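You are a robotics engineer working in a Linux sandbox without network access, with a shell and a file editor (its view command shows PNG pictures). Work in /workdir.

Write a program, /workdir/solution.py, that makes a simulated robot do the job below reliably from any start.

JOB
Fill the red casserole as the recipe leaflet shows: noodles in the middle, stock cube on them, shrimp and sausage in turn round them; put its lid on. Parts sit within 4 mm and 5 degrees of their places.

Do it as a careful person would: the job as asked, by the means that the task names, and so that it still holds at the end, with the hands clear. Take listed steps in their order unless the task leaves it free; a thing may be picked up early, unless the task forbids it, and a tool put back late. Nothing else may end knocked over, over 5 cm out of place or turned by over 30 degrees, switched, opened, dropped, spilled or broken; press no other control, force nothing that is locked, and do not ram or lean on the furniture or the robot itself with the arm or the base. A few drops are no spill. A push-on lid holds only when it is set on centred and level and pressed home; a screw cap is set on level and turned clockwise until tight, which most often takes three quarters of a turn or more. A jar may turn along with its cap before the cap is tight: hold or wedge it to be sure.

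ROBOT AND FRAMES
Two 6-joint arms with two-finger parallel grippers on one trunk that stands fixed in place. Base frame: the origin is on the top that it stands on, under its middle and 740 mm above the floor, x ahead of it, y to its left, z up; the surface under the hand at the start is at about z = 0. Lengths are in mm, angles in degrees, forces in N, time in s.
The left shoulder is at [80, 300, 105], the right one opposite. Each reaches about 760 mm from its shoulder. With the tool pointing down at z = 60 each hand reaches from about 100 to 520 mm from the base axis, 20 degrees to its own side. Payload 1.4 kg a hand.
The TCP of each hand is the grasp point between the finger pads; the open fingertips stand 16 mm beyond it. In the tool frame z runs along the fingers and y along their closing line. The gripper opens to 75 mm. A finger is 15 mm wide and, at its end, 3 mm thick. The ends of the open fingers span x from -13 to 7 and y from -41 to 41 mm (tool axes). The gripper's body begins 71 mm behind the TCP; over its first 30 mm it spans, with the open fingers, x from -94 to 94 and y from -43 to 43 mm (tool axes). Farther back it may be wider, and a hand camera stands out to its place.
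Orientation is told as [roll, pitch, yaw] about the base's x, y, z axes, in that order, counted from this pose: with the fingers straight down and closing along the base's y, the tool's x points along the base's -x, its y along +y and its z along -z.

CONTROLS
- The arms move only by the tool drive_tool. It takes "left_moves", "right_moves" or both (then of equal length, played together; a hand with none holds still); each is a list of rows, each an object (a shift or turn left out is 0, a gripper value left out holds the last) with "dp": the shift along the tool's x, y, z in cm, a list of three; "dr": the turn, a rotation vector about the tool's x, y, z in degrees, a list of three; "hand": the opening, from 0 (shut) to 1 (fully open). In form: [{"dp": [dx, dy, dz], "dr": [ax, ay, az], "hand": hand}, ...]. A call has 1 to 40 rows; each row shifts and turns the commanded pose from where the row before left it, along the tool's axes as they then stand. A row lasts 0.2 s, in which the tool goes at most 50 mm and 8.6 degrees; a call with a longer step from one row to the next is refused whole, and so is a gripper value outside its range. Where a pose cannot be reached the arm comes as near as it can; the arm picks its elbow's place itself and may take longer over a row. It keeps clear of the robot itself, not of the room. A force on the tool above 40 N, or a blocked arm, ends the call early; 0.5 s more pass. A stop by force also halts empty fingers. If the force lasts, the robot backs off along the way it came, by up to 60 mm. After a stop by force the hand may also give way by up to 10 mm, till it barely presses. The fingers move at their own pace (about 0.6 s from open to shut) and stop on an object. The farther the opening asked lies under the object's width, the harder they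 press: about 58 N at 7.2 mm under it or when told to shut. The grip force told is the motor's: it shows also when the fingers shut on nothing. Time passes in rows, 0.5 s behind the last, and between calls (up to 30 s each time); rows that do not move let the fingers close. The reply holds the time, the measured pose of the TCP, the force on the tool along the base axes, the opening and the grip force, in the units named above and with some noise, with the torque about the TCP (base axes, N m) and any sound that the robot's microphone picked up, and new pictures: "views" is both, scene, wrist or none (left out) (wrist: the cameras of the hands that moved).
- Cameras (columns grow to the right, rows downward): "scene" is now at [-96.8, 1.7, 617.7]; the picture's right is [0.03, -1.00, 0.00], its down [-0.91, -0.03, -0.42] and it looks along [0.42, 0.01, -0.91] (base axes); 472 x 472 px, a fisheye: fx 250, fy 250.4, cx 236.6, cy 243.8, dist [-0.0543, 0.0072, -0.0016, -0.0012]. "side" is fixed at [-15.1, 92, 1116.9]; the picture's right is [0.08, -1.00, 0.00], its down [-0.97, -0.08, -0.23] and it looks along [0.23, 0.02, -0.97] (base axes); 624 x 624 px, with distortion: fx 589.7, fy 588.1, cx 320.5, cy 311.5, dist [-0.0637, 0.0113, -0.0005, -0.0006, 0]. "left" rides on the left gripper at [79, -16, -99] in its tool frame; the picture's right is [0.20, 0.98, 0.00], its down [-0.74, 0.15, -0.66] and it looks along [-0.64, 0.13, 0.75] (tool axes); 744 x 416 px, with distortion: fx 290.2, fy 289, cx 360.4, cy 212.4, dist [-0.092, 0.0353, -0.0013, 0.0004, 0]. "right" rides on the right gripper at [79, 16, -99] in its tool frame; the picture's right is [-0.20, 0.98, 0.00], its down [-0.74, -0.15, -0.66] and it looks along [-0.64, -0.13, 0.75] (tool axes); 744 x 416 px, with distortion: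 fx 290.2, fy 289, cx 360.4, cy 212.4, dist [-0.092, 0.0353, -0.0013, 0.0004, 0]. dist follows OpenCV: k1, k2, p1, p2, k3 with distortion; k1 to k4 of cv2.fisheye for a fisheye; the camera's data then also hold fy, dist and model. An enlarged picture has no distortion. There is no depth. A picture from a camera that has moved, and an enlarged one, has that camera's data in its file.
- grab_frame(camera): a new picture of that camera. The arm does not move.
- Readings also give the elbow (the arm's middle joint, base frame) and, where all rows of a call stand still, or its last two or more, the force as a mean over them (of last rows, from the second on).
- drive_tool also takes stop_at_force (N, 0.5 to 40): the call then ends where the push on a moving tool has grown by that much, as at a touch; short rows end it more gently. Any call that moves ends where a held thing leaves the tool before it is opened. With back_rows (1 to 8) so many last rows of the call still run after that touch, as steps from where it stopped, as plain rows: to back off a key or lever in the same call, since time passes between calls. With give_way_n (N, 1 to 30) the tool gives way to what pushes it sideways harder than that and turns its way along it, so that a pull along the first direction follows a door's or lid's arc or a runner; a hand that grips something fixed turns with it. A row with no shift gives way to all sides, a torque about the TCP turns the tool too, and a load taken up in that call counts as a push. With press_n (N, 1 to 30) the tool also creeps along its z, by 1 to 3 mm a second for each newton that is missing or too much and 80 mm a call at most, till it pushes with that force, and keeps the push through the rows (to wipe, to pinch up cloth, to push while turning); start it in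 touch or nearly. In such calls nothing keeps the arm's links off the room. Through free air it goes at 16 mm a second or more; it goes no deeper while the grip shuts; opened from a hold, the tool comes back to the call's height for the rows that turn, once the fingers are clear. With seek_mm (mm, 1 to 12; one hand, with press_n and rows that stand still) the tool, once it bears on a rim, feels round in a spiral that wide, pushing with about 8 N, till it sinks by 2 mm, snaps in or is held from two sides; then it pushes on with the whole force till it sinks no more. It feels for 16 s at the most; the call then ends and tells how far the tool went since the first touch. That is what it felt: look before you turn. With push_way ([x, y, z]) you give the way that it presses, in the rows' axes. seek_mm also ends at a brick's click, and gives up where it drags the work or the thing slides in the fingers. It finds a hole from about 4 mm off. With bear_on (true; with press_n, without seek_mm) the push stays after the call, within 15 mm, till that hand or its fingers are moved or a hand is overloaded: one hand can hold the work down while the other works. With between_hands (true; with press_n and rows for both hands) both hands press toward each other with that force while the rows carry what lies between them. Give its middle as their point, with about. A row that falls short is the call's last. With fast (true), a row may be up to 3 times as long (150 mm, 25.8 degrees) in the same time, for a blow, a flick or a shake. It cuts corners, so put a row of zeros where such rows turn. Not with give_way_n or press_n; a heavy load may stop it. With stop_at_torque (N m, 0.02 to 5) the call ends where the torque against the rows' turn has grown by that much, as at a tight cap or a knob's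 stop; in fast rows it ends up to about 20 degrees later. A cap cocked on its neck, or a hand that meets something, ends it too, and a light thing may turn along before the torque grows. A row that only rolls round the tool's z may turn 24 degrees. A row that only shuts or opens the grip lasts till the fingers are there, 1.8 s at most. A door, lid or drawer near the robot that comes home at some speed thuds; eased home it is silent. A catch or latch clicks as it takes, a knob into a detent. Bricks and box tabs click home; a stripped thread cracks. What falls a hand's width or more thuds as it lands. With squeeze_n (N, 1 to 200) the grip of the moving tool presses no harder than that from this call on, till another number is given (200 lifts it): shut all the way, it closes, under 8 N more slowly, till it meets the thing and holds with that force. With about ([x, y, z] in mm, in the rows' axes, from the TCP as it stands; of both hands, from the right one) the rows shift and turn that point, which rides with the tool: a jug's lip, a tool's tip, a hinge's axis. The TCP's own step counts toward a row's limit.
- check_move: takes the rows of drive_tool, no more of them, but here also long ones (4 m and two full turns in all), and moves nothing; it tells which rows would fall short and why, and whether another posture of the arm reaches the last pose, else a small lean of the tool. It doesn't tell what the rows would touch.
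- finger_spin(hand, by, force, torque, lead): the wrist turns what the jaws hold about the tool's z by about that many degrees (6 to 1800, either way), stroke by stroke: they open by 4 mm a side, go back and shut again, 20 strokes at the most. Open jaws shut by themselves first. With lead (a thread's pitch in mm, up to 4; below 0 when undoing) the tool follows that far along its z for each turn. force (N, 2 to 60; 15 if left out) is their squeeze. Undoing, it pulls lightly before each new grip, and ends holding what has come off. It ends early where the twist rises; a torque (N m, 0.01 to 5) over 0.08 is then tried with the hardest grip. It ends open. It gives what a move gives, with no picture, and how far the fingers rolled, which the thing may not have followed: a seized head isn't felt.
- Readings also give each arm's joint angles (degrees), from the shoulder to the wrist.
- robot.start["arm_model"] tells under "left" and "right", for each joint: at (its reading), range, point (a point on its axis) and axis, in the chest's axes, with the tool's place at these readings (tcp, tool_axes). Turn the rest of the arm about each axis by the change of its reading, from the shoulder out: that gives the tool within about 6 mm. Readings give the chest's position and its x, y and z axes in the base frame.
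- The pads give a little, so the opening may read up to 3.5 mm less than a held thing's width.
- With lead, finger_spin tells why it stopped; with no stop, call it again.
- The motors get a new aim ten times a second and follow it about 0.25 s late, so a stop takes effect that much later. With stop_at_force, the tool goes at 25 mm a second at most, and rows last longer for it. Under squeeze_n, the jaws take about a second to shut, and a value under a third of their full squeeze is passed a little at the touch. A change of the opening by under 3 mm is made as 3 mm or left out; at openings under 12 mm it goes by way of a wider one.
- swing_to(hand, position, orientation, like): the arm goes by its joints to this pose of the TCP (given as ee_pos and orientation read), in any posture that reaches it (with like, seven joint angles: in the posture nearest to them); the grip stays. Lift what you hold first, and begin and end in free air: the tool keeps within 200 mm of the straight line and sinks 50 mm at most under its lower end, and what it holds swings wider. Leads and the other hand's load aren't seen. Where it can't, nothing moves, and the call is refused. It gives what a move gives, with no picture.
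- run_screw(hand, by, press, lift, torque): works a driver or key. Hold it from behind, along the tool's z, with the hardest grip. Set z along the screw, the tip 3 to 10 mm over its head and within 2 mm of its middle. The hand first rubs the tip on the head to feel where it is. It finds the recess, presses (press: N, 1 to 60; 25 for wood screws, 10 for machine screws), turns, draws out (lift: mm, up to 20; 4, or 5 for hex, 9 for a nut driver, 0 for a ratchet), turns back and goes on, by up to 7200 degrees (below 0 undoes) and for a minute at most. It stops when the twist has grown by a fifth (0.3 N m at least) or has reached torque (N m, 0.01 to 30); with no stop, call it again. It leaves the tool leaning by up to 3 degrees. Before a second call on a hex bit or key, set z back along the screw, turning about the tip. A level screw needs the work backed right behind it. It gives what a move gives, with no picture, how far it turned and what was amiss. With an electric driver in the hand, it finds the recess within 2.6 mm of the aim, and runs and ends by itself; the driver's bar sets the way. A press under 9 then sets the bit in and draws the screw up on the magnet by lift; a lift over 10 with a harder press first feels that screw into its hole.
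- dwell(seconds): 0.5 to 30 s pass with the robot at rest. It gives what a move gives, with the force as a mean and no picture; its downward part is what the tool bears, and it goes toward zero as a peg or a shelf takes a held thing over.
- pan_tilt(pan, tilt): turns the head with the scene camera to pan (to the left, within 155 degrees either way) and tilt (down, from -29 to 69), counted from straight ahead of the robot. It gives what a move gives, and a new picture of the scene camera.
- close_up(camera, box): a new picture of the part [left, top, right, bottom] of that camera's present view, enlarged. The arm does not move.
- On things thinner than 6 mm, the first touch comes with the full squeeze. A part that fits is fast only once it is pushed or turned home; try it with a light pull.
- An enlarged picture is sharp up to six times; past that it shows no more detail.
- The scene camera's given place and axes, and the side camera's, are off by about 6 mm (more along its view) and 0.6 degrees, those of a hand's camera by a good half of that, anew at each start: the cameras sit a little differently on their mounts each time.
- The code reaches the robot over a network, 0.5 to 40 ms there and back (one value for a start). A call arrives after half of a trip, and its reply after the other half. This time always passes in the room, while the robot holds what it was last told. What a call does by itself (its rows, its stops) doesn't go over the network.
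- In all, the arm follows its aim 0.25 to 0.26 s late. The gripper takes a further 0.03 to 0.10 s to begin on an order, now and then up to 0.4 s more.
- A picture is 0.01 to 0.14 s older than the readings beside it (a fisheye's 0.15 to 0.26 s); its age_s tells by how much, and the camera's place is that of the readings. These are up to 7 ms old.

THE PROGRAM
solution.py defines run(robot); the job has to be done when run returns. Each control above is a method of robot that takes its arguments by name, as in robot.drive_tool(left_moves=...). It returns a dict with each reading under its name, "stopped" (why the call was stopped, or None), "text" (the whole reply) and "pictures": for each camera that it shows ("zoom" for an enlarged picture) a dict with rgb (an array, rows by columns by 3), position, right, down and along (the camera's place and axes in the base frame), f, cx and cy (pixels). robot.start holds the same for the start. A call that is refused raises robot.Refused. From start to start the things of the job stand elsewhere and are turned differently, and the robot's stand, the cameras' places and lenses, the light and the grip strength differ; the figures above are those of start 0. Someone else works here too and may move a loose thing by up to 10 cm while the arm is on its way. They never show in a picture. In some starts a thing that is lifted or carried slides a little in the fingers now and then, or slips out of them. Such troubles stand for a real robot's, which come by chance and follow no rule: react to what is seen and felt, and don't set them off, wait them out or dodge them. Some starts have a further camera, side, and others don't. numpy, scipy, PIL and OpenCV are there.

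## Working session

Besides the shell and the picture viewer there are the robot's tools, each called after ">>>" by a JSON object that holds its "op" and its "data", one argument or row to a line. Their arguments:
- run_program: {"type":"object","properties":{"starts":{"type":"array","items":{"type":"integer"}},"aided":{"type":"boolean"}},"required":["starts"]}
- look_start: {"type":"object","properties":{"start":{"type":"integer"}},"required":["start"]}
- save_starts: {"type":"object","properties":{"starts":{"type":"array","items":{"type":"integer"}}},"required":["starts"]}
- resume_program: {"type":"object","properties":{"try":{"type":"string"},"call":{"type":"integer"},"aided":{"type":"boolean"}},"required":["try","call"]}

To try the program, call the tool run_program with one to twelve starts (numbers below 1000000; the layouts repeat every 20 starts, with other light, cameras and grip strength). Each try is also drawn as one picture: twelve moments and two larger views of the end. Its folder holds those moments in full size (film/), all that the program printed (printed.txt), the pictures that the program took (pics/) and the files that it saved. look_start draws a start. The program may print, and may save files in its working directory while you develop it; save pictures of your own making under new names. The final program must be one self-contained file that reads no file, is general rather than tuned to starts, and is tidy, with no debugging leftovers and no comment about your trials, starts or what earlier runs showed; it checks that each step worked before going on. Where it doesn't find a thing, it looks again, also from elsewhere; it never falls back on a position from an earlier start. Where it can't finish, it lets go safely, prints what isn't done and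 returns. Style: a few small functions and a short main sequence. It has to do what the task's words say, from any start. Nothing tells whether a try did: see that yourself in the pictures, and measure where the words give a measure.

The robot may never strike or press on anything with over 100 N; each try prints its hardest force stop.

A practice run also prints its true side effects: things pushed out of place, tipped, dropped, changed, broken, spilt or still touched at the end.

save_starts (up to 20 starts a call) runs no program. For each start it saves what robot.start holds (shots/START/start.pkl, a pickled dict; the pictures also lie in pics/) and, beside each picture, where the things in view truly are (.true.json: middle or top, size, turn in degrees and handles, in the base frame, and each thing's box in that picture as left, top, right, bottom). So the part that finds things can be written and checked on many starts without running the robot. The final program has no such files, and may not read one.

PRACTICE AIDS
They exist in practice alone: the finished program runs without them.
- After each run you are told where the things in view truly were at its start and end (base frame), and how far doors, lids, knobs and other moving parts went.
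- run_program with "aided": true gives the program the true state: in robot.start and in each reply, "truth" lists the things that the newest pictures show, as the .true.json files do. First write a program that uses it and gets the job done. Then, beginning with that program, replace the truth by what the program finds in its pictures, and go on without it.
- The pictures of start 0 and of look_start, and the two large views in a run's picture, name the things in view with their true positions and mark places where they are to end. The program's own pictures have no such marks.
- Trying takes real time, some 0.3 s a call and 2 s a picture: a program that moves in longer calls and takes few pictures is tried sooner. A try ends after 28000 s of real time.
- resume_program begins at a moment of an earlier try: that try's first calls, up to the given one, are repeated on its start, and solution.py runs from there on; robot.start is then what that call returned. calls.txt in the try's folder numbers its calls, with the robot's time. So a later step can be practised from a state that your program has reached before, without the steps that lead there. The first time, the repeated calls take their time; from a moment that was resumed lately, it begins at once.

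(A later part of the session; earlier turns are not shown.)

```bash
cd /workdir && cat src/a_geometry.py src/b_arm.py
```

```text
"""Fills the red casserole as its recipe leaflet shows, then puts the lid on.

Lengths are in mm and angles in degrees. A pose is a 4 x 4 matrix in the base frame.
"""
import re
from contextlib import suppress
from dataclasses import dataclass, field, replace
from functools import cache, cached_property
from itertools import product

import cv2
import numpy as np
from numpy.linalg import inv, norm
from scipy.optimize import least_squares
from scipy.spatial.transform import Rotation


class Trouble(Exception):
    """A step did not work."""


class Hindered(Trouble):
    """The robot's own body is in the way of a move."""


# ---------------------------------------------------------------- poses

def shift(x=0.0, y=0.0, z=0.0):
    offsets = np.stack(np.broadcast_arrays(x, y, z), -1)
    pose = np.tile(np.eye(4), offsets.shape[:-1] + (1, 1))
    pose[..., :3, 3] = offsets
    return pose


def turn(axis, degrees):
    angle = np.radians(degrees)
    i, j = ('xyz'.index(axis) + 1) % 3, ('xyz'.index(axis) + 2) % 3
    pose = np.tile(np.eye(4), np.shape(angle) + (1, 1))
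    pose[..., i, i] = pose[..., j, j] = np.cos(angle)
    pose[..., j, i], pose[..., i, j] = np.sin(angle), -np.sin(angle)
    return pose


def twist(numbers):
    """The pose of a shift and a rotation vector."""
    pose = shift(*numbers[:3])
    pose[:3, :3] = Rotation.from_rotvec(numbers[3:], degrees=True).as_matrix()
    return pose


def untwist(pose):
    return np.r_[pose[:3, 3], Rotation.from_matrix(pose[:3, :3]).as_rotvec(degrees=True)]


def apply(pose, points):
    return np.asarray(points) @ np.swapaxes(pose[..., :3, :3], -1, -2) + pose[..., None, :3, 3]


def heading(pose):
    return np.degrees(np.arctan2(pose[1, 0], pose[0, 0]))


def slant(pose):
    return np.degrees(np.arccos(np.clip(pose[..., 2, 2], -1, 1)))


def difference(pose, other):
    """How far apart two poses are, in mm and in degrees."""
    change = untwist(inv(pose) @ other)
    return norm(change[:3]), norm(change[3:])


def levelled(pose):
    return shift(*pose[:3, 3]) @ turn('z', heading(pose))


def about(pose, change):
    """The pose shifted, and turned about its own origin, along the base axes."""
    return shift(*pose[:3, 3]) @ change @ shift(*-pose[:3, 3]) @ pose


def grid(*axes):
    return np.array(list(product(*axes)), float)


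def circle(radius, z=0.0, count=24):
    angle = np.linspace(0, 2 * np.pi, count, endpoint=False)
    return np.c_[radius * np.cos(angle), radius * np.sin(angle), np.full(count, z)]


def soften(misses):
    """Shrinks large misses, so that they count for little in a least-squares fit."""
    return np.sign(misses) * np.sqrt(np.log1p(misses ** 2))


# ---------------------------------------------------------------- cameras

WARM = np.float32([1, -1.75, .75])


class View:
    """An enlarged picture, which has no distortion, with the pose of its camera and the shapes that block it."""

    def __init__(self, picture, pose, blocks=()):
        self.rgb, self.neutral = picture['rgb'].astype(np.float32), picture['neutral']
        self.focal, self.centre = picture['f'], np.array([picture['cx'], picture['cy']])
        self.pose = pose
        self.clear = np.pad(np.ones(np.subtract(self.rgb.shape[:2], 8), bool), 4) & ~self.silhouette(blocks)

    @cached_property
    def logs(self):
        return np.log(cv2.GaussianBlur(self.rgb, (0, 0), 1) + 12)

    def contrast(self, weights):
        image = self.logs @ np.float32(weights)
        return image - np.median(image[::4, ::4])

    @cached_property
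    def warmth(self):
        """Red and brown are positive, yellow and green negative; wood, white and grey are zero."""
        burnt_out = np.clip((self.rgb[..., 0] - 232) / 15, 0, 1) * np.clip(self.logs @ [10, 0, -10] - 2.6, 0, 1)
        image = self.logs @ WARM
        return image - np.clip(np.median(image[::4, ::4]), self.neutral - .015, self.neutral + .015) + .08 * burnt_out

    def pixels(self, points):
        return flatten(points, self.pose) * self.focal + self.centre

    def rays(self, pixels):
        """Directions in the camera's own axes."""
        return np.c_[(pixels - self.centre) / self.focal, np.ones(len(pixels))]

    def pixel_size(self, point):
        return norm(point - self.pose[:3, 3]) / self.focal

    def at_height(self, point, z):
        """Where the line of sight through a point is at a given height."""
        eye = self.pose[:3, 3]
        return eye + (point - eye) * (z - eye[2]) / (point[2] - eye[2])

    def sample(self, image, points):
        """The image at a two-dimensional array of points, NaN outside it."""
        pixels = self.pixels(points).astype(np.float32)
        return cv2.remap(np.float32(image), pixels, None, cv2.INTER_LINEAR, borderValue=(np.nan,) * 3)

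    def shows(self, points):
        column, row = np.clip(self.pixels(points), 0, np.subtract(self.clear.shape[::-1], 1)).astype(int).T
        return self.clear[row, column]

    def silhouette(self, shapes):
        return fill_hulls(self.rgb.shape[:2], map(self.pixels, shapes))


def flatten(points, camera):
    local = (points - camera[:3, 3]) @ camera[:3, :3]
    return local[..., :2] / np.maximum(local[..., 2:], 1)


def fill_hulls(size, pixel_sets):
    mask = np.zeros(size, np.uint8)
    for pixels in pixel_sets:
        cv2.fillConvexPoly(mask, cv2.convexHull(np.int32(np.clip(pixels, -1e5, 1e5).round())), 1)
    return mask > 0


def camera_pose(picture):
    pose = shift(*picture['position'])
    pose[:3, :3] = Rotation.from_matrix(np.c_[picture['right'], picture['down'], picture['along']]).as_matrix()
    return pose


def close_up(robot, name, pose, points):
    """A picture that just holds the points, or the whole view if there are none."""
    lens = robot.start['pictures'][name]
    size = np.array(lens['rgb'].shape[1::-1])
    low, high = np.zeros(2), size
    if points is not None:
        local = apply(inv(pose), points)
        aside = norm(local[:, :2], axis=1)
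        angle = np.minimum(np.arctan2(aside, local[:, 2]), 1.1)
        out = angle if lens.get('model') == 'fisheye' else np.tan(angle)
        out = out * (1 + lens['dist'][0] * out ** 2 + lens['dist'][1] * out ** 4)
        pixels = local[:, :2] * (lens['f'] * out / aside)[:, None] + [lens['cx'], lens['cy']]
        low, high = np.clip(pixels.min(0), 0, size - 60), np.clip(pixels.max(0), 60, size)
    picture = robot.close_up(camera=name, box=[int(side) for side in np.r_[low, high]])['pictures']['zoom']
    lit = lens['rgb'][lens['rgb'].min(2) > 40]
    return {**picture, 'neutral': np.median(np.log(lit + 12.) @ WARM)}


# ---------------------------------------------------------------- arms

UPPER_ARM, FOREARM, WRIST, ELBOW_BEND = 264.0, 252.2, 74.0, 13.76
LINKS = [shift(x=20), shift(z=UPPER_ARM), shift(z=FOREARM), shift(z=WRIST), shift(), shift(44, 0, 166.3)]
LOWEST = np.array([-130, -80, 22, -85, -82, -114])
HIGHEST = np.array([130, 110, 168, 86, 82, 114])
DOWN = turn('y', 180)

# How an arm differs from its readings: what is expected, and how far off that may be.
FLAWS = np.array([[0, 0, 0, 0, -.8, 0],                      # shoulder mount
                  [0, 0, 0, 0, 0, 0],                        # camera mount
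                  [0, 0, 0, 0, 0, 0],                        # joint offsets
                  [0, .04, .1, .3, .85, 0],                  # sag per N m
                  [.21, .05, .03, .08, .11, .04]])           # slack in the gears
FLAW_SPREAD = np.array([[12, 12, 6, .5, .5, .1], [2, 2, 2.5, .3, .3, .3], [2, 1.5, 1.5, 2.5, 2, 4],
                        [1e-3, .03, .06, .15, .2, 1e-3], [.04, .03, .02, .04, .05, .03]])


def forward(shoulder, joints):
    angles = joints + ELBOW_BEND * np.array([0, 0, -1, 1, 0, 0])
    pose = shoulder
    for number, (axis, link) in enumerate(zip('zyyyxz', LINKS)):
        pose = pose @ turn(axis, angles[..., number]) @ link
    return pose


def inverse(shoulder, pose):
    """The joint angles for tool poses, NaN where the arm is too short."""
    wrist = inv(shoulder) @ pose @ inv(LINKS[5])
    swing = np.degrees(np.arctan2(wrist[..., 1, 3], wrist[..., 0, 3]))
    wrist = turn('z', -swing) @ wrist
    pitch = np.arctan2(wrist[..., 0, 2], wrist[..., 2, 2]) % (2 * np.pi)
    out = wrist[..., 0, 3] - LINKS[0][0, 3] - WRIST * np.sin(pitch)
    up = wrist[..., 2, 3] - WRIST * np.cos(pitch)
    with np.errstate(invalid='ignore'):
        bend = np.arccos((out ** 2 + up ** 2 - UPPER_ARM ** 2 - FOREARM ** 2) / (2 * UPPER_ARM * FOREARM))
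    upper = np.arctan2(out, up) - np.arctan2(FOREARM * np.sin(bend), UPPER_ARM + FOREARM * np.cos(bend))
    elbow = bend + np.radians(ELBOW_BEND)
    lean = -np.arcsin(np.clip(wrist[..., 1, 2], -1, 1))
    roll = np.arctan2(wrist[..., 1, 0], wrist[..., 1, 1])
    return np.degrees(np.stack([np.radians(swing), upper, elbow, pitch - upper - elbow, lean, roll], -1))


def burden(joints):
    """The arm's weight on each joint, in N m."""
    upper, fore, wrist, lean = np.sin(np.radians([joints[1], joints[1:3].sum() - ELBOW_BEND,
                                                  joints[1:4].sum(), joints[4]]))
    return np.r_[0, np.cumsum([1.6 * wrist, 5 * fore, 8.5 * upper])[::-1], -.6 * lean, 0]


def rows_through(poses):
    return [{'dp': list(move[:3] / 10), 'dr': list(move[3:])} for move in map(untwist, inv(poses[:-1]) @ poses[1:])]


def fingers(opening):
    """The two fingers in the tool's axes, amply."""
    sections = ((18, -8, 6), (-12, -32, 8.5), (-37, -54, 18), (-55, -96, 26))
    return [np.array([(x, side * (opening / 2 + y), z) for z, back, thick in sections
                      for x, y in product((back, 10), (-2.5, thick))]) for side in (1, -1)]


class Arm:
    """One arm with its camera. `motors` are the angles it reads, `joints` the true ones."""

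    def __init__(self, robot, name):
        self.robot, self.name = robot, name
        self.side = 1 if name == 'left' else -1
        self.origin = shift(60, 300 * self.side, 105)
        self.parked = np.array([30. * self.side, -25, 80, 80, 0, 0])
        self.flaws = FLAWS.copy()
        self.read(robot.start)
        self.mount = inv(forward(self.origin, self.motors)) @ camera_pose(robot.start['pictures'][name])
        self.aim, self.load = self.motors, None
        self.friction, self.bias = np.array([.45, 1.3, 1, 1.1, .9, .9]), np.zeros(6)
        self.way, self.turned_at, self.play_then = np.zeros(6), self.motors, np.zeros(6)

    def read(self, reply):
        pose = shift(*reply[self.name + '_ee_pos'])
        pose[:3, :3] = Rotation.from_euler('xyz', reply[self.name + '_orientation'], degrees=True).as_matrix()
        self.motors = inverse(self.origin, pose @ DOWN)
        self.opening = reply[self.name + '_opening']

    def play(self, motors):
        """Where each joint is within its slack, from -1 to 1."""
        return np.clip(self.play_then - (motors - self.turned_at) / np.maximum(self.flaws[4], .01), -1, 1)

    def true_joints(self, motors, play):
        return motors + self.flaws[2] + self.flaws[3] * burden(motors) + self.flaws[4] * play

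    def camera_at(self, motors, play):
        return forward(self.shoulder, self.true_joints(motors, play)) @ self.lens

    @property
    def shoulder(self):
        return self.origin @ twist(self.flaws[0])

    @property
    def lens(self):
        return self.mount @ twist(self.flaws[1])

    @property
    def joints(self):
        return self.true_joints(self.motors, self.play(self.motors))

    @property
    def pose(self):
        return forward(self.shoulder, self.joints)

    def spare(self, joints):
        """Degrees left to the nearest joint limit, negative when out of reach."""
        motors = joints - self.flaws[2]
        return np.nan_to_num(np.minimum(motors - LOWEST, HIGHEST - motors).min(-1), nan=-99)

    def look(self, points=None):
        picture = close_up(self.robot, self.name, self.pose @ self.lens, points)
        self.motors = inverse(self.origin, camera_pose(picture) @ inv(self.mount))
        view = View(picture, self.pose @ self.lens, [apply(self.pose, finger) for finger in fingers(self.opening)])
        view.posture = self.motors, self.play(self.motors)
        return view

    def lead(self, motors):
        """How far the aim has to be ahead of the motors to overcome their friction and the load."""
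        load = np.r_[1, .45 + .095 * abs(burden(motors)[1]), 1, 1, 1, 1]
        return self.way * self.friction * load + self.bias

    def rows_to(self, aim, step):
        aim = np.clip(aim, LOWEST - 1.5, HIGHEST + 1.5)
        span = aim - self.aim
        lengths = np.abs(span) @ np.array([11, 11, 9, 4.3, 3, .8]), np.abs(span).sum()
        for count in range(1, int(max(lengths[0] / step, lengths[1] / 8)) + 2):
            poses = forward(self.origin, self.aim + span * np.linspace(0, 1, count + 1)[:, None])
            rows = rows_through(poses)
            if all(norm(row['dp']) <= step / 10 and norm(row['dr']) <= 8 for row in rows):
                break
        self.aim = aim
        return rows

    def allowed(self, path, opening):
        """Whether the robot's own body leaves room to go through true joint angles, once at the first of them."""
        way = np.vstack([np.linspace(self.joints, path[0], 4)[:-1], path])
        aims = [2 * joints - self.true_joints(joints, 0) for joints in way[1:]]
        aims = np.clip(aims + np.sign(np.diff(way, axis=0)) * self.friction, LOWEST - 1.5, HIGHEST + 1.5)
        rows = rows_through(forward(self.origin, np.vstack([self.aim, aims])))
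        text = self.robot.check_move(**{self.name + '_moves': [{**row, 'hand': opening / 75} for row in rows]})['text']
        return all(int(last_short) < 3 for last_short in re.findall(r'(\d+) \(row', text))

    def back_away(self):
        """Moves up and away from the nearest part of the robot's body."""
        pose = forward(self.origin, self.aim)
        away = min(pose[:2, 3] - [(0, 0), (60, 300), (60, -300)], key=norm)
        self.drive(self.rows_to(inverse(self.origin, shift(*22 * away / norm(away), 20) @ pose), 20))

    def drive(self, rows, **options):
        for first in range(0, len(rows), 40):
            reply = self.robot.drive_tool(**{self.name + '_moves': rows[first:first + 40]}, **options)
            self.read(reply)
            if reply['stopped'] or 'short' in reply['text']:
                print('STOP', reply['stopped'], [x[:150] for x in reply['text'].split('\n') if 'short' in x], self.aim.round(1), self.motors.round(1))  # DEBUG
                self.aim, self.way, self.bias = self.motors, np.zeros(6), np.zeros(6)
                trouble = Hindered if 'would meet' in reply['text'] else Trouble
                raise trouble(f"the {self.name} arm was stopped: {reply['stopped'] or 'it fell short'}")

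    def follow(self, path, step=40):
        """Goes through true joint angles, at most `step` mm in a row."""
        rows, motors, aim_before = [], self.motors, self.aim
        for joints in path:
            change = joints - self.true_joints(motors, self.play(motors))
            moving = np.abs(change) > .07
            turning = moving & (np.sign(change) != self.way)
            if turning.any():
                self.play_then = np.where(turning, self.play(motors), self.play_then)
                self.turned_at = np.where(turning, motors, self.turned_at)
                self.way = np.where(turning, np.sign(change), self.way)
                rows += self.rows_to(np.where(turning, motors + self.lead(motors), self.aim), 40)
            motors = np.where(moving, 2 * joints - self.true_joints(joints, -self.way), motors)
            rows += self.rows_to(np.where(moving, motors + self.lead(motors), self.aim), step)
        self.drive(rows + [{}] * (2 if step > 15 else 0))
        surplus = np.where(self.aim != aim_before, self.aim - self.motors - self.lead(self.motors), 0)
        usual = np.clip(surplus, -.5, .5)
        self.friction = np.clip(self.friction + .12 * usual * self.way, .2, 2.5)
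        self.bias = np.clip(self.bias + .12 * usual + .7 * (surplus - usual), -1.5, 1.5)

    def line(self, pose, step=12):
        """Goes straight to a tool pose."""
        start = self.pose
        move = untwist(inv(start) @ pose)
        shares = np.linspace(0, 1, int(norm(move[:3]) / 12) + 2)[1:]
        path = inverse(self.shoulder, np.array([start @ twist(move * share) for share in shares]))
        if self.spare(path).min() < -2:
            raise Trouble(f'the {self.name} arm cannot reach')
        self.follow(path, step)

    def settle(self, pose, within=1.0):
        """Brings the tool to a pose, at the last with the joints that step most finely."""
        def miss(actual):
            return np.r_[(pose - actual)[:3, 3], heading(pose @ inv(actual))]

        for _ in range(6):
            now, joints = miss(self.pose), self.joints
            if norm(now * [1, 1, .7, .7]) < within:
                break
            fine = np.eye(6)[[1, 3, 4, 5]]
            effects = np.array([now - miss(nudged) for nudged in forward(self.shoulder, joints + fine)])
            change = np.linalg.solve(effects.T, now) @ fine
            if np.abs(change[:5]).max() < 1.2 and self.spare(joints + change) > 0:
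                self.follow([joints + change], 12)
            else:
                self.line(pose)

    def grip(self, opening, **options):
        self.drive([{'hand': opening / 75}], **options)
```

```bash
cd /workdir && cat src/c_casserole.py src/d_things.py src/e_sight.py
```

```text
# ---------------------------------------------------------------- the casserole
# Its own frame: the origin under its middle, x to the right and y along the handles, as on the leaflet.

RIM_RADIUS, RIM_Z, FLOOR_Z = 110.0, 68.0, 5.0
HANDLE_Z = 54.0


def handle_marks():
    """Points on the middle line of the two handles, and the level direction across it."""
    legs = [([side * (30.2 - .15 * (out - 118)), end * out, HANDLE_Z], [side, .15 * end, 0])
            for end, side, out in product((1, -1), (1, -1), range(120, 136, 3))]
    return np.array(legs).transpose(1, 0, 2)


def ridges(view, image, points, across, width, reach, contrast):
    """Finds a bright line of the image near each point; gives which were found, and their rays."""
    offsets = np.arange(-reach - width, reach + width + .1, .25)
    side = int(width * 4)
    profiles = view.sample(image, points[:, None] + across[:, None] * offsets[:, None])
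    height = np.nan_to_num(profiles[:, side:-side] - np.maximum(profiles[:, :-2 * side], profiles[:, 2 * side:]))
    found = np.flatnonzero(height.max(1) > contrast)
    window = height[found].argmax(1)[:, None] + np.arange(2 * side + 1)
    bump = profiles[found[:, None], window]
    bump = np.nan_to_num(np.clip(bump - (bump[:, [side]] + bump[:, [0, -1]].max(1)[:, None]) / 2, 0, None))
    middle = (bump * offsets[window]).sum(1) / bump.sum(1)
    return found, view.rays(view.pixels(points[found] + across[found] * middle[:, None]))


def rim_image(view):
    rgb = cv2.GaussianBlur(view.rgb, (0, 0), .7)
    return (rgb[..., 0] - rgb[..., 1:].mean(2)) / (rgb.sum(2) + 30)


def handle_image(view):
    return -np.log(cv2.GaussianBlur(view.rgb, (0, 0), .7)[..., 0].clip(45))


def sight_marks(view, pot, reach):
    """The rim's red line and the black handles: points, directions along them, and the rays that show them."""
    marks = []
    for image, (points, across), width, contrast in (
            (rim_image(view), (circle(RIM_RADIUS, RIM_Z, 120), circle(1, 0, 120)), 3.25, .05),
            (handle_image(view), handle_marks(), 10, .35)):
        image = np.where(view.clear, image, np.nan)
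        found, rays = ridges(view, image, apply(pot, points), across @ pot[:3, :3].T, width, reach, contrast)
        marks.append([points[found], np.cross([0, 0, 1], across[found]), rays])
    return np.concatenate(marks, axis=1)


def mark_misses(marks, camera, pot):
    """By how many mm the rays miss their marks."""
    points, along, rays = marks
    local = inv(pot) @ camera
    normals = np.cross(rays @ local[:3, :3].T, along)
    return ((points - local[:3, 3]) * normals).sum(1) / norm(normals, axis=1)


def fit_casserole(view, pot, reach, spread):
    """The casserole's pose as this view shows it, within a spread in its own axes, and the marks that fit it."""
    change = np.zeros(6)
    for reach, scale in ((reach, reach / 6), (min(reach, 8), 1), (4, .4), (3, .3)):
        marks = sight_marks(view, pot @ twist(change), reach)
        change = least_squares(
            lambda x: np.r_[soften(mark_misses(marks, view.pose, pot @ twist(x)) / scale) / 2, x / spread], change).x
    pot = pot @ twist(change)
    return pot, marks[:, np.abs(mark_misses(marks, view.pose, pot)) < .9]


def calibrate(arm, scene):
    """Learns how the arm differs from its readings, from pictures of the casserole in many postures."""
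    views = []
    for joints in calibration_postures(arm, scene):
        travel(arm, scene, joints)
        views.append(arm.look())

    def misses(numbers):
        arm.flaws = FLAWS + numbers.reshape(FLAWS.shape) * FLAW_SPREAD
        return np.concatenate([mark_misses(marks, arm.camera_at(*view.posture), scene.pot)
                               for view, marks in sightings] + [numbers])

    numbers = np.zeros(FLAWS.size)
    for reach in (32, 20, 8):
        for view in views:
            view.pose = arm.camera_at(*view.posture)
        sightings = [(view, fit_casserole(view, scene.pot, reach, [reach, reach, 5, 1, 1, 3])[1])
                     for view in views]
        sightings = [(view, marks) for view, marks in sightings if marks.shape[1] >= 40]
        numbers = least_squares(misses, numbers, loss='cauchy').x
    error = np.abs(misses(numbers))
    print('cal', arm.name, len(sightings), np.percentile(error, [50, 90]).round(2), arm.flaws[:3].round(1).tolist())  # DEBUG
    if len(sightings) < 6 or np.percentile(error, 75) > 1.2:
        raise Trouble(f'the {arm.name} arm could not be calibrated')


def calibration_postures(arm, scene, count=10):
    """Widely differing postures from which the hand's camera has a good view of the rim."""
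    x, y = scene.pot[:2, 3]
    low, high = [150, y - 330, TRAVEL_Z, -10, -20, -105], [x + 80, y + 150, TRAVEL_Z + 50, 45, 20, 105]
    x, y, z, tilt, lean, roll = np.random.default_rng(0).uniform(low, high, (5000, 6)).T
    swing = np.degrees(np.arctan2(y - arm.origin[1, 3], x - arm.origin[0, 3]))
    poses = shift(x, y, z) @ turn('z', swing) @ turn('y', 180 - tilt) @ turn('x', lean) @ turn('z', roll)
    joints = inverse(arm.shoulder, poses)
    cameras = inv(poses @ arm.lens) @ scene.pot
    rim = apply(cameras, circle(RIM_RADIUS, RIM_Z))
    across, down = rim[..., 0] / np.abs(rim[..., 2]), rim[..., 1] / np.abs(rim[..., 2])
    seen = (rim[..., 2] > 0) & (np.abs(across) < 1.2) & (np.abs(down) < .68) & (np.abs(across) > down + .4)
    above = apply(inv(cameras), np.zeros((1, 3)))[:, 0] - [0, 0, RIM_Z]
    good = (arm.spare(joints) > 4) & (seen.mean(1) > .55) & (norm(above[:, :2], axis=1) < 1.6 * above[:, 2])
    joints = joints[good][clearance(arm, scene, poses[good], 75) > 18]
    if len(joints) < count:
        raise Trouble(f'the {arm.name} arm has no view of the casserole')
    chosen = [0]
    while len(chosen) < count:
        chosen.append(norm((joints[:, None] - joints[chosen]) * [2, 1.5, 1, 1, 1, .5], axis=2).min(1).argmax())
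    return sorted(joints[chosen], key=lambda posture: posture[5])


# ---------------------------------------------------------------- the things

@dataclass(eq=False)
class Kind:
    name: str
    half: tuple              # half its size
    rounding: float          # the corner radius of its outline from above
    pieces: list             # point sets whose convex hulls make up its shape
    turns: int               # how often it looks the same in a full turn
    warmth: tuple = ()       # the range of its colour, from the end that is nearer to zero
    glossy: bool = False     # whether its lower half takes on the colour of the ground
    grip_yaws: tuple = ()    # ways in which the fingers may close on it
    rough_yaws: tuple = ()   # further ways, in which it may turn as they close
    tip_gap: float = 6       # how far the fingertips stay above its foot
    squeeze: float = 6       # N
    upright: 'Kind' = None   # what it is when stood up, if it lies on its side

    @property
    def family(self):
        return self.upright or self


@dataclass(eq=False)
class Solid:
    """A box with rounded upright edges."""
    pose: np.ndarray
    half: tuple
    rounding: float = 0

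    def distance(self, points):
        local = np.abs(apply(inv(self.pose), points)) - self.half
        corner = local[..., :2] + self.rounding
        side = norm(np.maximum(corner, 0), axis=-1) + np.minimum(corner.max(-1), 0) - self.rounding
        return np.hypot(np.maximum(side, 0), np.maximum(local[..., 2], 0)) + np.minimum(
            np.maximum(side, local[..., 2]), 0)

    def corners(self):
        return np.maximum(apply(self.pose, block(self.half, 0)), [-np.inf, -np.inf, 0])


@dataclass(eq=False)
class Thing:
    kind: Kind
    pose: np.ndarray
    quality: float = 1                           # how well its outline fitted
    surveyed: np.ndarray = None                  # its place as the head's camera saw it
    failed: list = field(default_factory=list)   # the moves that did not work on it

    @property
    def middle(self):
        return self.pose[:3, 3]

    @property
    def solid(self):
        return Solid(self.pose, self.kind.half, self.kind.rounding)

    def shapes(self, grown=0):
        return [apply(self.pose, piece * (1 + grown / np.array(self.kind.half))) for piece in self.kind.pieces]


def lathe(*rings):
    return np.vstack([circle(radius, z, 36) for radius, z in rings])


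def block(half, bevel):
    return np.vstack([grid((1, -1), (1, -1), (1, -1)) * (np.array(half) - bevel * (1 - axis)) for axis in np.eye(3)])


def chain(*beads):
    """A bent body through beads given by x, y, z, radius and half height."""
    ball = np.vstack([circle(np.cos(angle), np.sin(angle), 16) for angle in np.radians(range(-88, 89, 22))])
    beads = [ball * [radius, radius, height] + [x, y, z] for x, y, z, radius, height in beads]
    return [np.vstack(pair) for pair in zip(beads, beads[1:])]


def fallen(kind):
    """The same thing on its side, with its axis along x."""
    return replace(kind, half=kind.half[::-1], rounding=min(kind.rounding, 4), turns=2, upright=kind,
                   pieces=[apply(turn('y', 90), piece) for piece in kind.pieces],
                   grip_yaws=(0, 90), rough_yaws=(20, 40, 70, 110, 140, 160))


def alike(kind):
    """The turns that leave a thing looking the same."""
    return turn('z', np.arange(kind.turns) * 360 / kind.turns)


def nearest_alike(kind, pose, other):
    """The same thing's pose, turned as nearly like another as it looks the same."""
    poses = pose @ alike(kind)
    return poses[(poses[:, :3, :3] * other[:3, :3]).sum((1, 2)).argmax()]


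NOODLES = Kind('noodle block', (23, 45, 12), 0, [block((23, 44.5, 10), 2.6)], 2, (-.12, -.33),
               grip_yaws=(90,), rough_yaws=(65, 77, 103, 115), squeeze=12)
SHRIMP = Kind('shrimp', (20.5, 16.5, 7.5), 13,
              chain((-11.5, -9.9, -1.8, 7.6, 5.7), (-14.2, -1.8, -.3, 7.2, 5.3), (-9.4, 5.5, .3, 8.7, 7.2),
                    (-1.6, 8.7, .3, 8.9, 7.3), (7, 5.3, 0, 9.7, 8.2), (11.5, -4, 0, 9.8, 7)), 1, (.05, 2),
              grip_yaws=(80, 90, 100, -80, -90, -100), rough_yaws=(*range(-60, 61, 20), *range(120, 241, 20)),
              tip_gap=1.5)
SAUSAGE = Kind('sausage', (16.5, 16.5, 14), 16.5,
               [lathe((13.8, -13.6), (15.8, -10.4), (16.7, -4), (16.7, 4), (15.8, 10.4), (13.8, 13.6))], 24, (.15, 2),
               glossy=True, grip_yaws=(0,))
CUBE = Kind('stock cube', (10.5, 10.5, 9.5), 0, [block((10.5, 10.5, 9.5), .6)], 4, (.05, 2),
            grip_yaws=(0,), rough_yaws=(15, 30, 60, 75), tip_gap=4)
KNOB = Kind('lid', (17, 17, 6), 17, [lathe((16, -6), (17, -4), (17, 4), (15, 6)), lathe((8, -6), (8, -20)),
                                     lathe((15, -22), (9, -18))], 24, grip_yaws=(0,), tip_gap=-3, squeeze=200)
HOLED_ROUND = Kind('holed sausage round', (17, 17, 10.5), 17, [lathe((15, -10.5), (17, 0), (15, 10.5))], 24, (.15, 2))
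PEPPER = Kind('pepper square', (16, 16, 5), 5, [block((16, 16, 5), 3)], 4, (-.35, -3))
BLADE = Kind('shut fingers', (9, 0, 12), 0, [block((9, 0, 12), 0)], 2, grip_yaws=(0,), tip_gap=7)
FINGER_BACK = 4.5
POSTURES = {SAUSAGE: [SAUSAGE, fallen(SAUSAGE)], PEPPER: [PEPPER], NOODLES: [NOODLES], SHRIMP: [SHRIMP],
            CUBE: [CUBE, fallen(CUBE)]}
KNOB_Z, LID_RADIUS, SEAT_Z = 52.0, 113.0, 60.0

# The leaflet's steps: what goes in, and its places in the casserole's frame.
QUARTERS = turn('z', [0, 90, 180, 270])
RECIPE = [(NOODLES, shift([23.8, -23.8], 0, FLOOR_Z + 12)),
          (SHRIMP, QUARTERS @ shift(-27.1, 76.3, FLOOR_Z + 7.5) @ turn('z', -6)),
          (SAUSAGE, QUARTERS @ shift(29.3, 71, FLOOR_Z + 14)),
          (CUBE, shift([0], 0, FLOOR_Z + 24 + 9.5))]


# ---------------------------------------------------------------- seeing things

def tone(view, kind):
    """1 where the picture has the colour of the kind, 0 on what lies behind it."""
    if kind is KNOB:
        return np.clip(-view.contrast([1, 0, 0]) / .3 - .7, 0, 1) * np.clip(2 - np.abs(view.warmth) / .05, 0, 1)
    return np.clip(view.warmth / (kind.warmth[0] * .7 + np.sign(kind.warmth[0]) * .06), 0, 1)


def hull_order(flat):
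    return cv2.convexHull(np.float32(flat * 1000), returnPoints=False)[:, 0]


def covered(points, corners):
    """Which flat points lie within a convex polygon."""
    sides, offsets = np.roll(corners, -1, 0) - corners, points[:, None] - corners
    return (sides[:, 0] * offsets[..., 1] - sides[:, 1] * offsets[..., 0] > 0).all(1)


def outline(kind, camera):
    """Points round a thing's outline, and the directions along it and out of it; all in the thing's axes."""
    loops = [piece[hull_order(flatten(piece, camera))] for piece in kind.pieces]
    found = []
    for loop in loops:
        loop = np.vstack([loop, loop[0]])
        way = np.r_[0, np.cumsum(norm(np.diff(flatten(loop, camera), axis=0), axis=1))] * norm(camera[:3, 3])
        stops = np.arange(0, way[-1], max(kind.half) / 14)
        behind, points, ahead = (np.array([np.interp(stops + lead, way, axis, period=way[-1]) for axis in loop.T]).T
                                 for lead in (-1, 0, 1))
        out = np.cross(ahead - behind, points - camera[:3, 3])
        found.append([points, ahead - behind, out / norm(out, axis=1)[:, None]])
    found = np.concatenate(found, axis=1)
    beside = flatten(found[0] + .05 * found[2], camera)
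    return found[:, ~np.any([covered(beside, flatten(loop, camera)) for loop in loops], axis=0)]


def steps(view, image, points, out, reach):
    """Finds where the image drops from 1 to 0 near each point; gives which were found, and their rays."""
    side, pitch = 7, .25
    offsets = np.arange(-reach - side * pitch, reach + side * pitch + .1, pitch)
    profiles = view.sample(image, points[:, None] + out[:, None] * offsets[:, None])
    windows = np.lib.stride_tricks.sliding_window_view(profiles, 2 * side + 1, axis=1)
    drop = np.nan_to_num(windows[..., :side].mean(2) - windows[..., -side:].mean(2))
    drop *= 1 - .3 * np.abs(offsets[side:-side]) / reach
    found = np.flatnonzero(drop.max(1) > .3)
    best = drop[found].argmax(1)
    window = windows[found, best]
    high, low = window[:, :3].mean(1), window[:, -3:].mean(1)
    share = np.clip((window.mean(1) - low) / np.maximum(high - low, .1), 0, 1)
    edge = offsets[side + best] + (share - .5) * (2 * side + 1) * pitch
    return found, view.rays(view.pixels(points[found] + out[found] * edge[:, None]))


def sight_outline(view, image, kind, pose, reach):
    """The marks on the part of a thing's outline that is in sight, and how many there should be."""
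    points, along, out = outline(kind, inv(pose) @ view.pose)
    spots = apply(pose, points)
    shown = np.flatnonzero(view.shows(spots) & (spots[:, 2] > pose[2, 3] - (5 if kind.glossy else 99)))
    if not len(shown):
        return np.zeros((3, 0, 3)), 0
    found, rays = steps(view, image, spots[shown], out[shown] @ pose[:3, :3].T, reach)
    return np.array([points[shown[found]], along[shown[found]], rays]), len(shown)


def fit_thing(views, kind, pose, spread, reach=6):
    """The pose that fits the outlines best within a spread along the base axes, and how well, from 0 to 1."""
    def misses(change):
        moved = about(pose, twist(change))
        return [mark_misses(marks, view.pose, moved) for view, (marks, _) in zip(views, sightings)]

    images, change = [tone(view, kind) for view in views], np.zeros(6)
    for reach in np.linspace(reach, 2.5, 3):
        sightings = [sight_outline(view, image, kind, about(pose, twist(change)), reach)
                     for view, image in zip(views, images)]
        change = least_squares(lambda x: np.r_[soften(np.concatenate(misses(x)) * 3 / reach) / 2, x / spread],
                               change, x_scale=spread, ftol=1e-3).x
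    qualities = [np.exp(-(miss / (1 + view.pixel_size(pose[:3, 3]))) ** 2).sum() / count
                 for view, miss, (_, count) in zip(views, misses(change), sightings) if count >= 20]
    return about(pose, twist(change)), min(qualities, default=0)


def match(view, kind, spot, reach, ground):
    """The level pose near a spot at which a thing's silhouette best covers its colour."""
    sight = (spot - view.pose[:3, 3]) / norm(spot - view.pose[:3, 3])
    across = np.cross(view.pose[:3, 1], sight) / norm(np.cross(view.pose[:3, 1], sight))
    plane = np.array([across, np.cross(sight, across)])
    size = int(norm(kind.half)) + 6
    offsets = np.arange(-size - reach, size + reach + 1)
    image = np.where(view.clear, tone(view, kind) - .5, 0)
    patch = np.nan_to_num(view.sample(image, spot + np.dstack(np.meshgrid(offsets, offsets)) @ plane))
    options = []
    for spin in turn('z', np.arange(0, 360 / kind.turns, 15)):
        inside = np.uint8(fill_hulls((2 * size + 1,) * 2, (apply(spin, p) @ plane.T + size for p in kind.pieces)))
        template = 2 * np.float32(inside) - cv2.dilate(inside, np.ones((7, 7)))
        _, score, _, corner = cv2.minMaxLoc(cv2.matchTemplate(patch, template, cv2.TM_CCORR))
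        options.append((score, spot + np.subtract(corner, reach) @ plane, spin))
    _, point, spin = max(options, key=lambda option: option[0])
    for _ in range(2):
        point = view.at_height(point, ground(point, kind) + kind.half[2])
    return shift(*point) @ spin


def recognise(views, starts):
    """The kind, pose and quality that fit best from some first guesses; level unless two views show a clear tilt."""
    rise = .5 if len(views) == 1 else 4
    fits = [(kind, *fit_thing(views, kind, levelled(pose), [6, 6, rise, .2, .2, 15])) for kind, pose in starts]
    if len(views) > 1 and max(fit[2] for fit in fits) < .87:
        for (kind, pose, _), (x, y) in product(list(fits), ((1, 0), (-1, 0), (0, 1), (0, -1))):
            pose, quality = fit_thing(views, kind, about(pose, twist([0, 0, 0, 22 * x, 22 * y, 0])),
                                      [6, 6, rise, 15, 15, 15])
            fits.append((kind, pose, quality - (.08 if 10 < slant(pose) < 55 else 1)))
    return max(fits, key=lambda fit: fit[2])


def guesses(view, family, spot, reach, ground):
    return [(kind, match(view, kind, spot, reach, ground)) for kind in POSTURES.get(family, [family])]


def has_hole(view, pose):
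    """Whether the top of an upright piece of sausage has a dark hole in it."""
    top = view.at_height(pose[:3, 3] + [0, 0, 10.5], pose[2, 3] + 10.5)
    patch = view.sample(view.logs[..., 0], top + grid(range(-7, 8), range(-7, 8), [0])[None])
    return np.percentile(patch, 6) < np.percentile(patch, 75) - .55


def has_colours(view, thing, coloured):
    """Whether most of a thing has its colour, with a red tail on a shrimp and nothing red about the cube."""
    body = view.silhouette(thing.shapes()) & view.clear
    red = (view.warmth[body] > .22).sum() / max(body.sum(), 1)
    return coloured[body].sum() > .6 * body.sum() and {SHRIMP: red > .03, CUBE: red < .03}.get(thing.kind.family, True)


def find_things(view, free, ground):
    """The things within the free part of a picture."""
    things = []
    for family in POSTURES:
        low, high = sorted(family.warmth)
        coloured = (view.warmth > low) & (view.warmth < high) & ((view.contrast([1, -1, 0]) > 0) | (low < 0))
        mask = cv2.morphologyEx(np.uint8(coloured & free), cv2.MORPH_CLOSE, np.ones((3, 3)))
        for _ in range(16):
            _, deepest, _, pixel = cv2.minMaxLoc(cv2.distanceTransform(mask, cv2.DIST_L2, 3))
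            spot = view.at_height(apply(view.pose, view.rays([pixel]))[0], 20)
            if deepest * view.pixel_size(spot) < .55 * min(family.half):
                break
            cv2.circle(mask, pixel, int(deepest * 1.3), 0, -1)
            thing = Thing(*recognise([view], guesses(view, family, spot, int(max(family.half)), ground)))
            if thing.quality > .4 and has_colours(view, thing, coloured & free):
                if family is SAUSAGE and has_hole(view, thing.pose):
                    thing.kind = HOLED_ROUND
                things.append(thing)
                free = free & ~view.silhouette(thing.shapes(2))
                mask &= free
    return things
```

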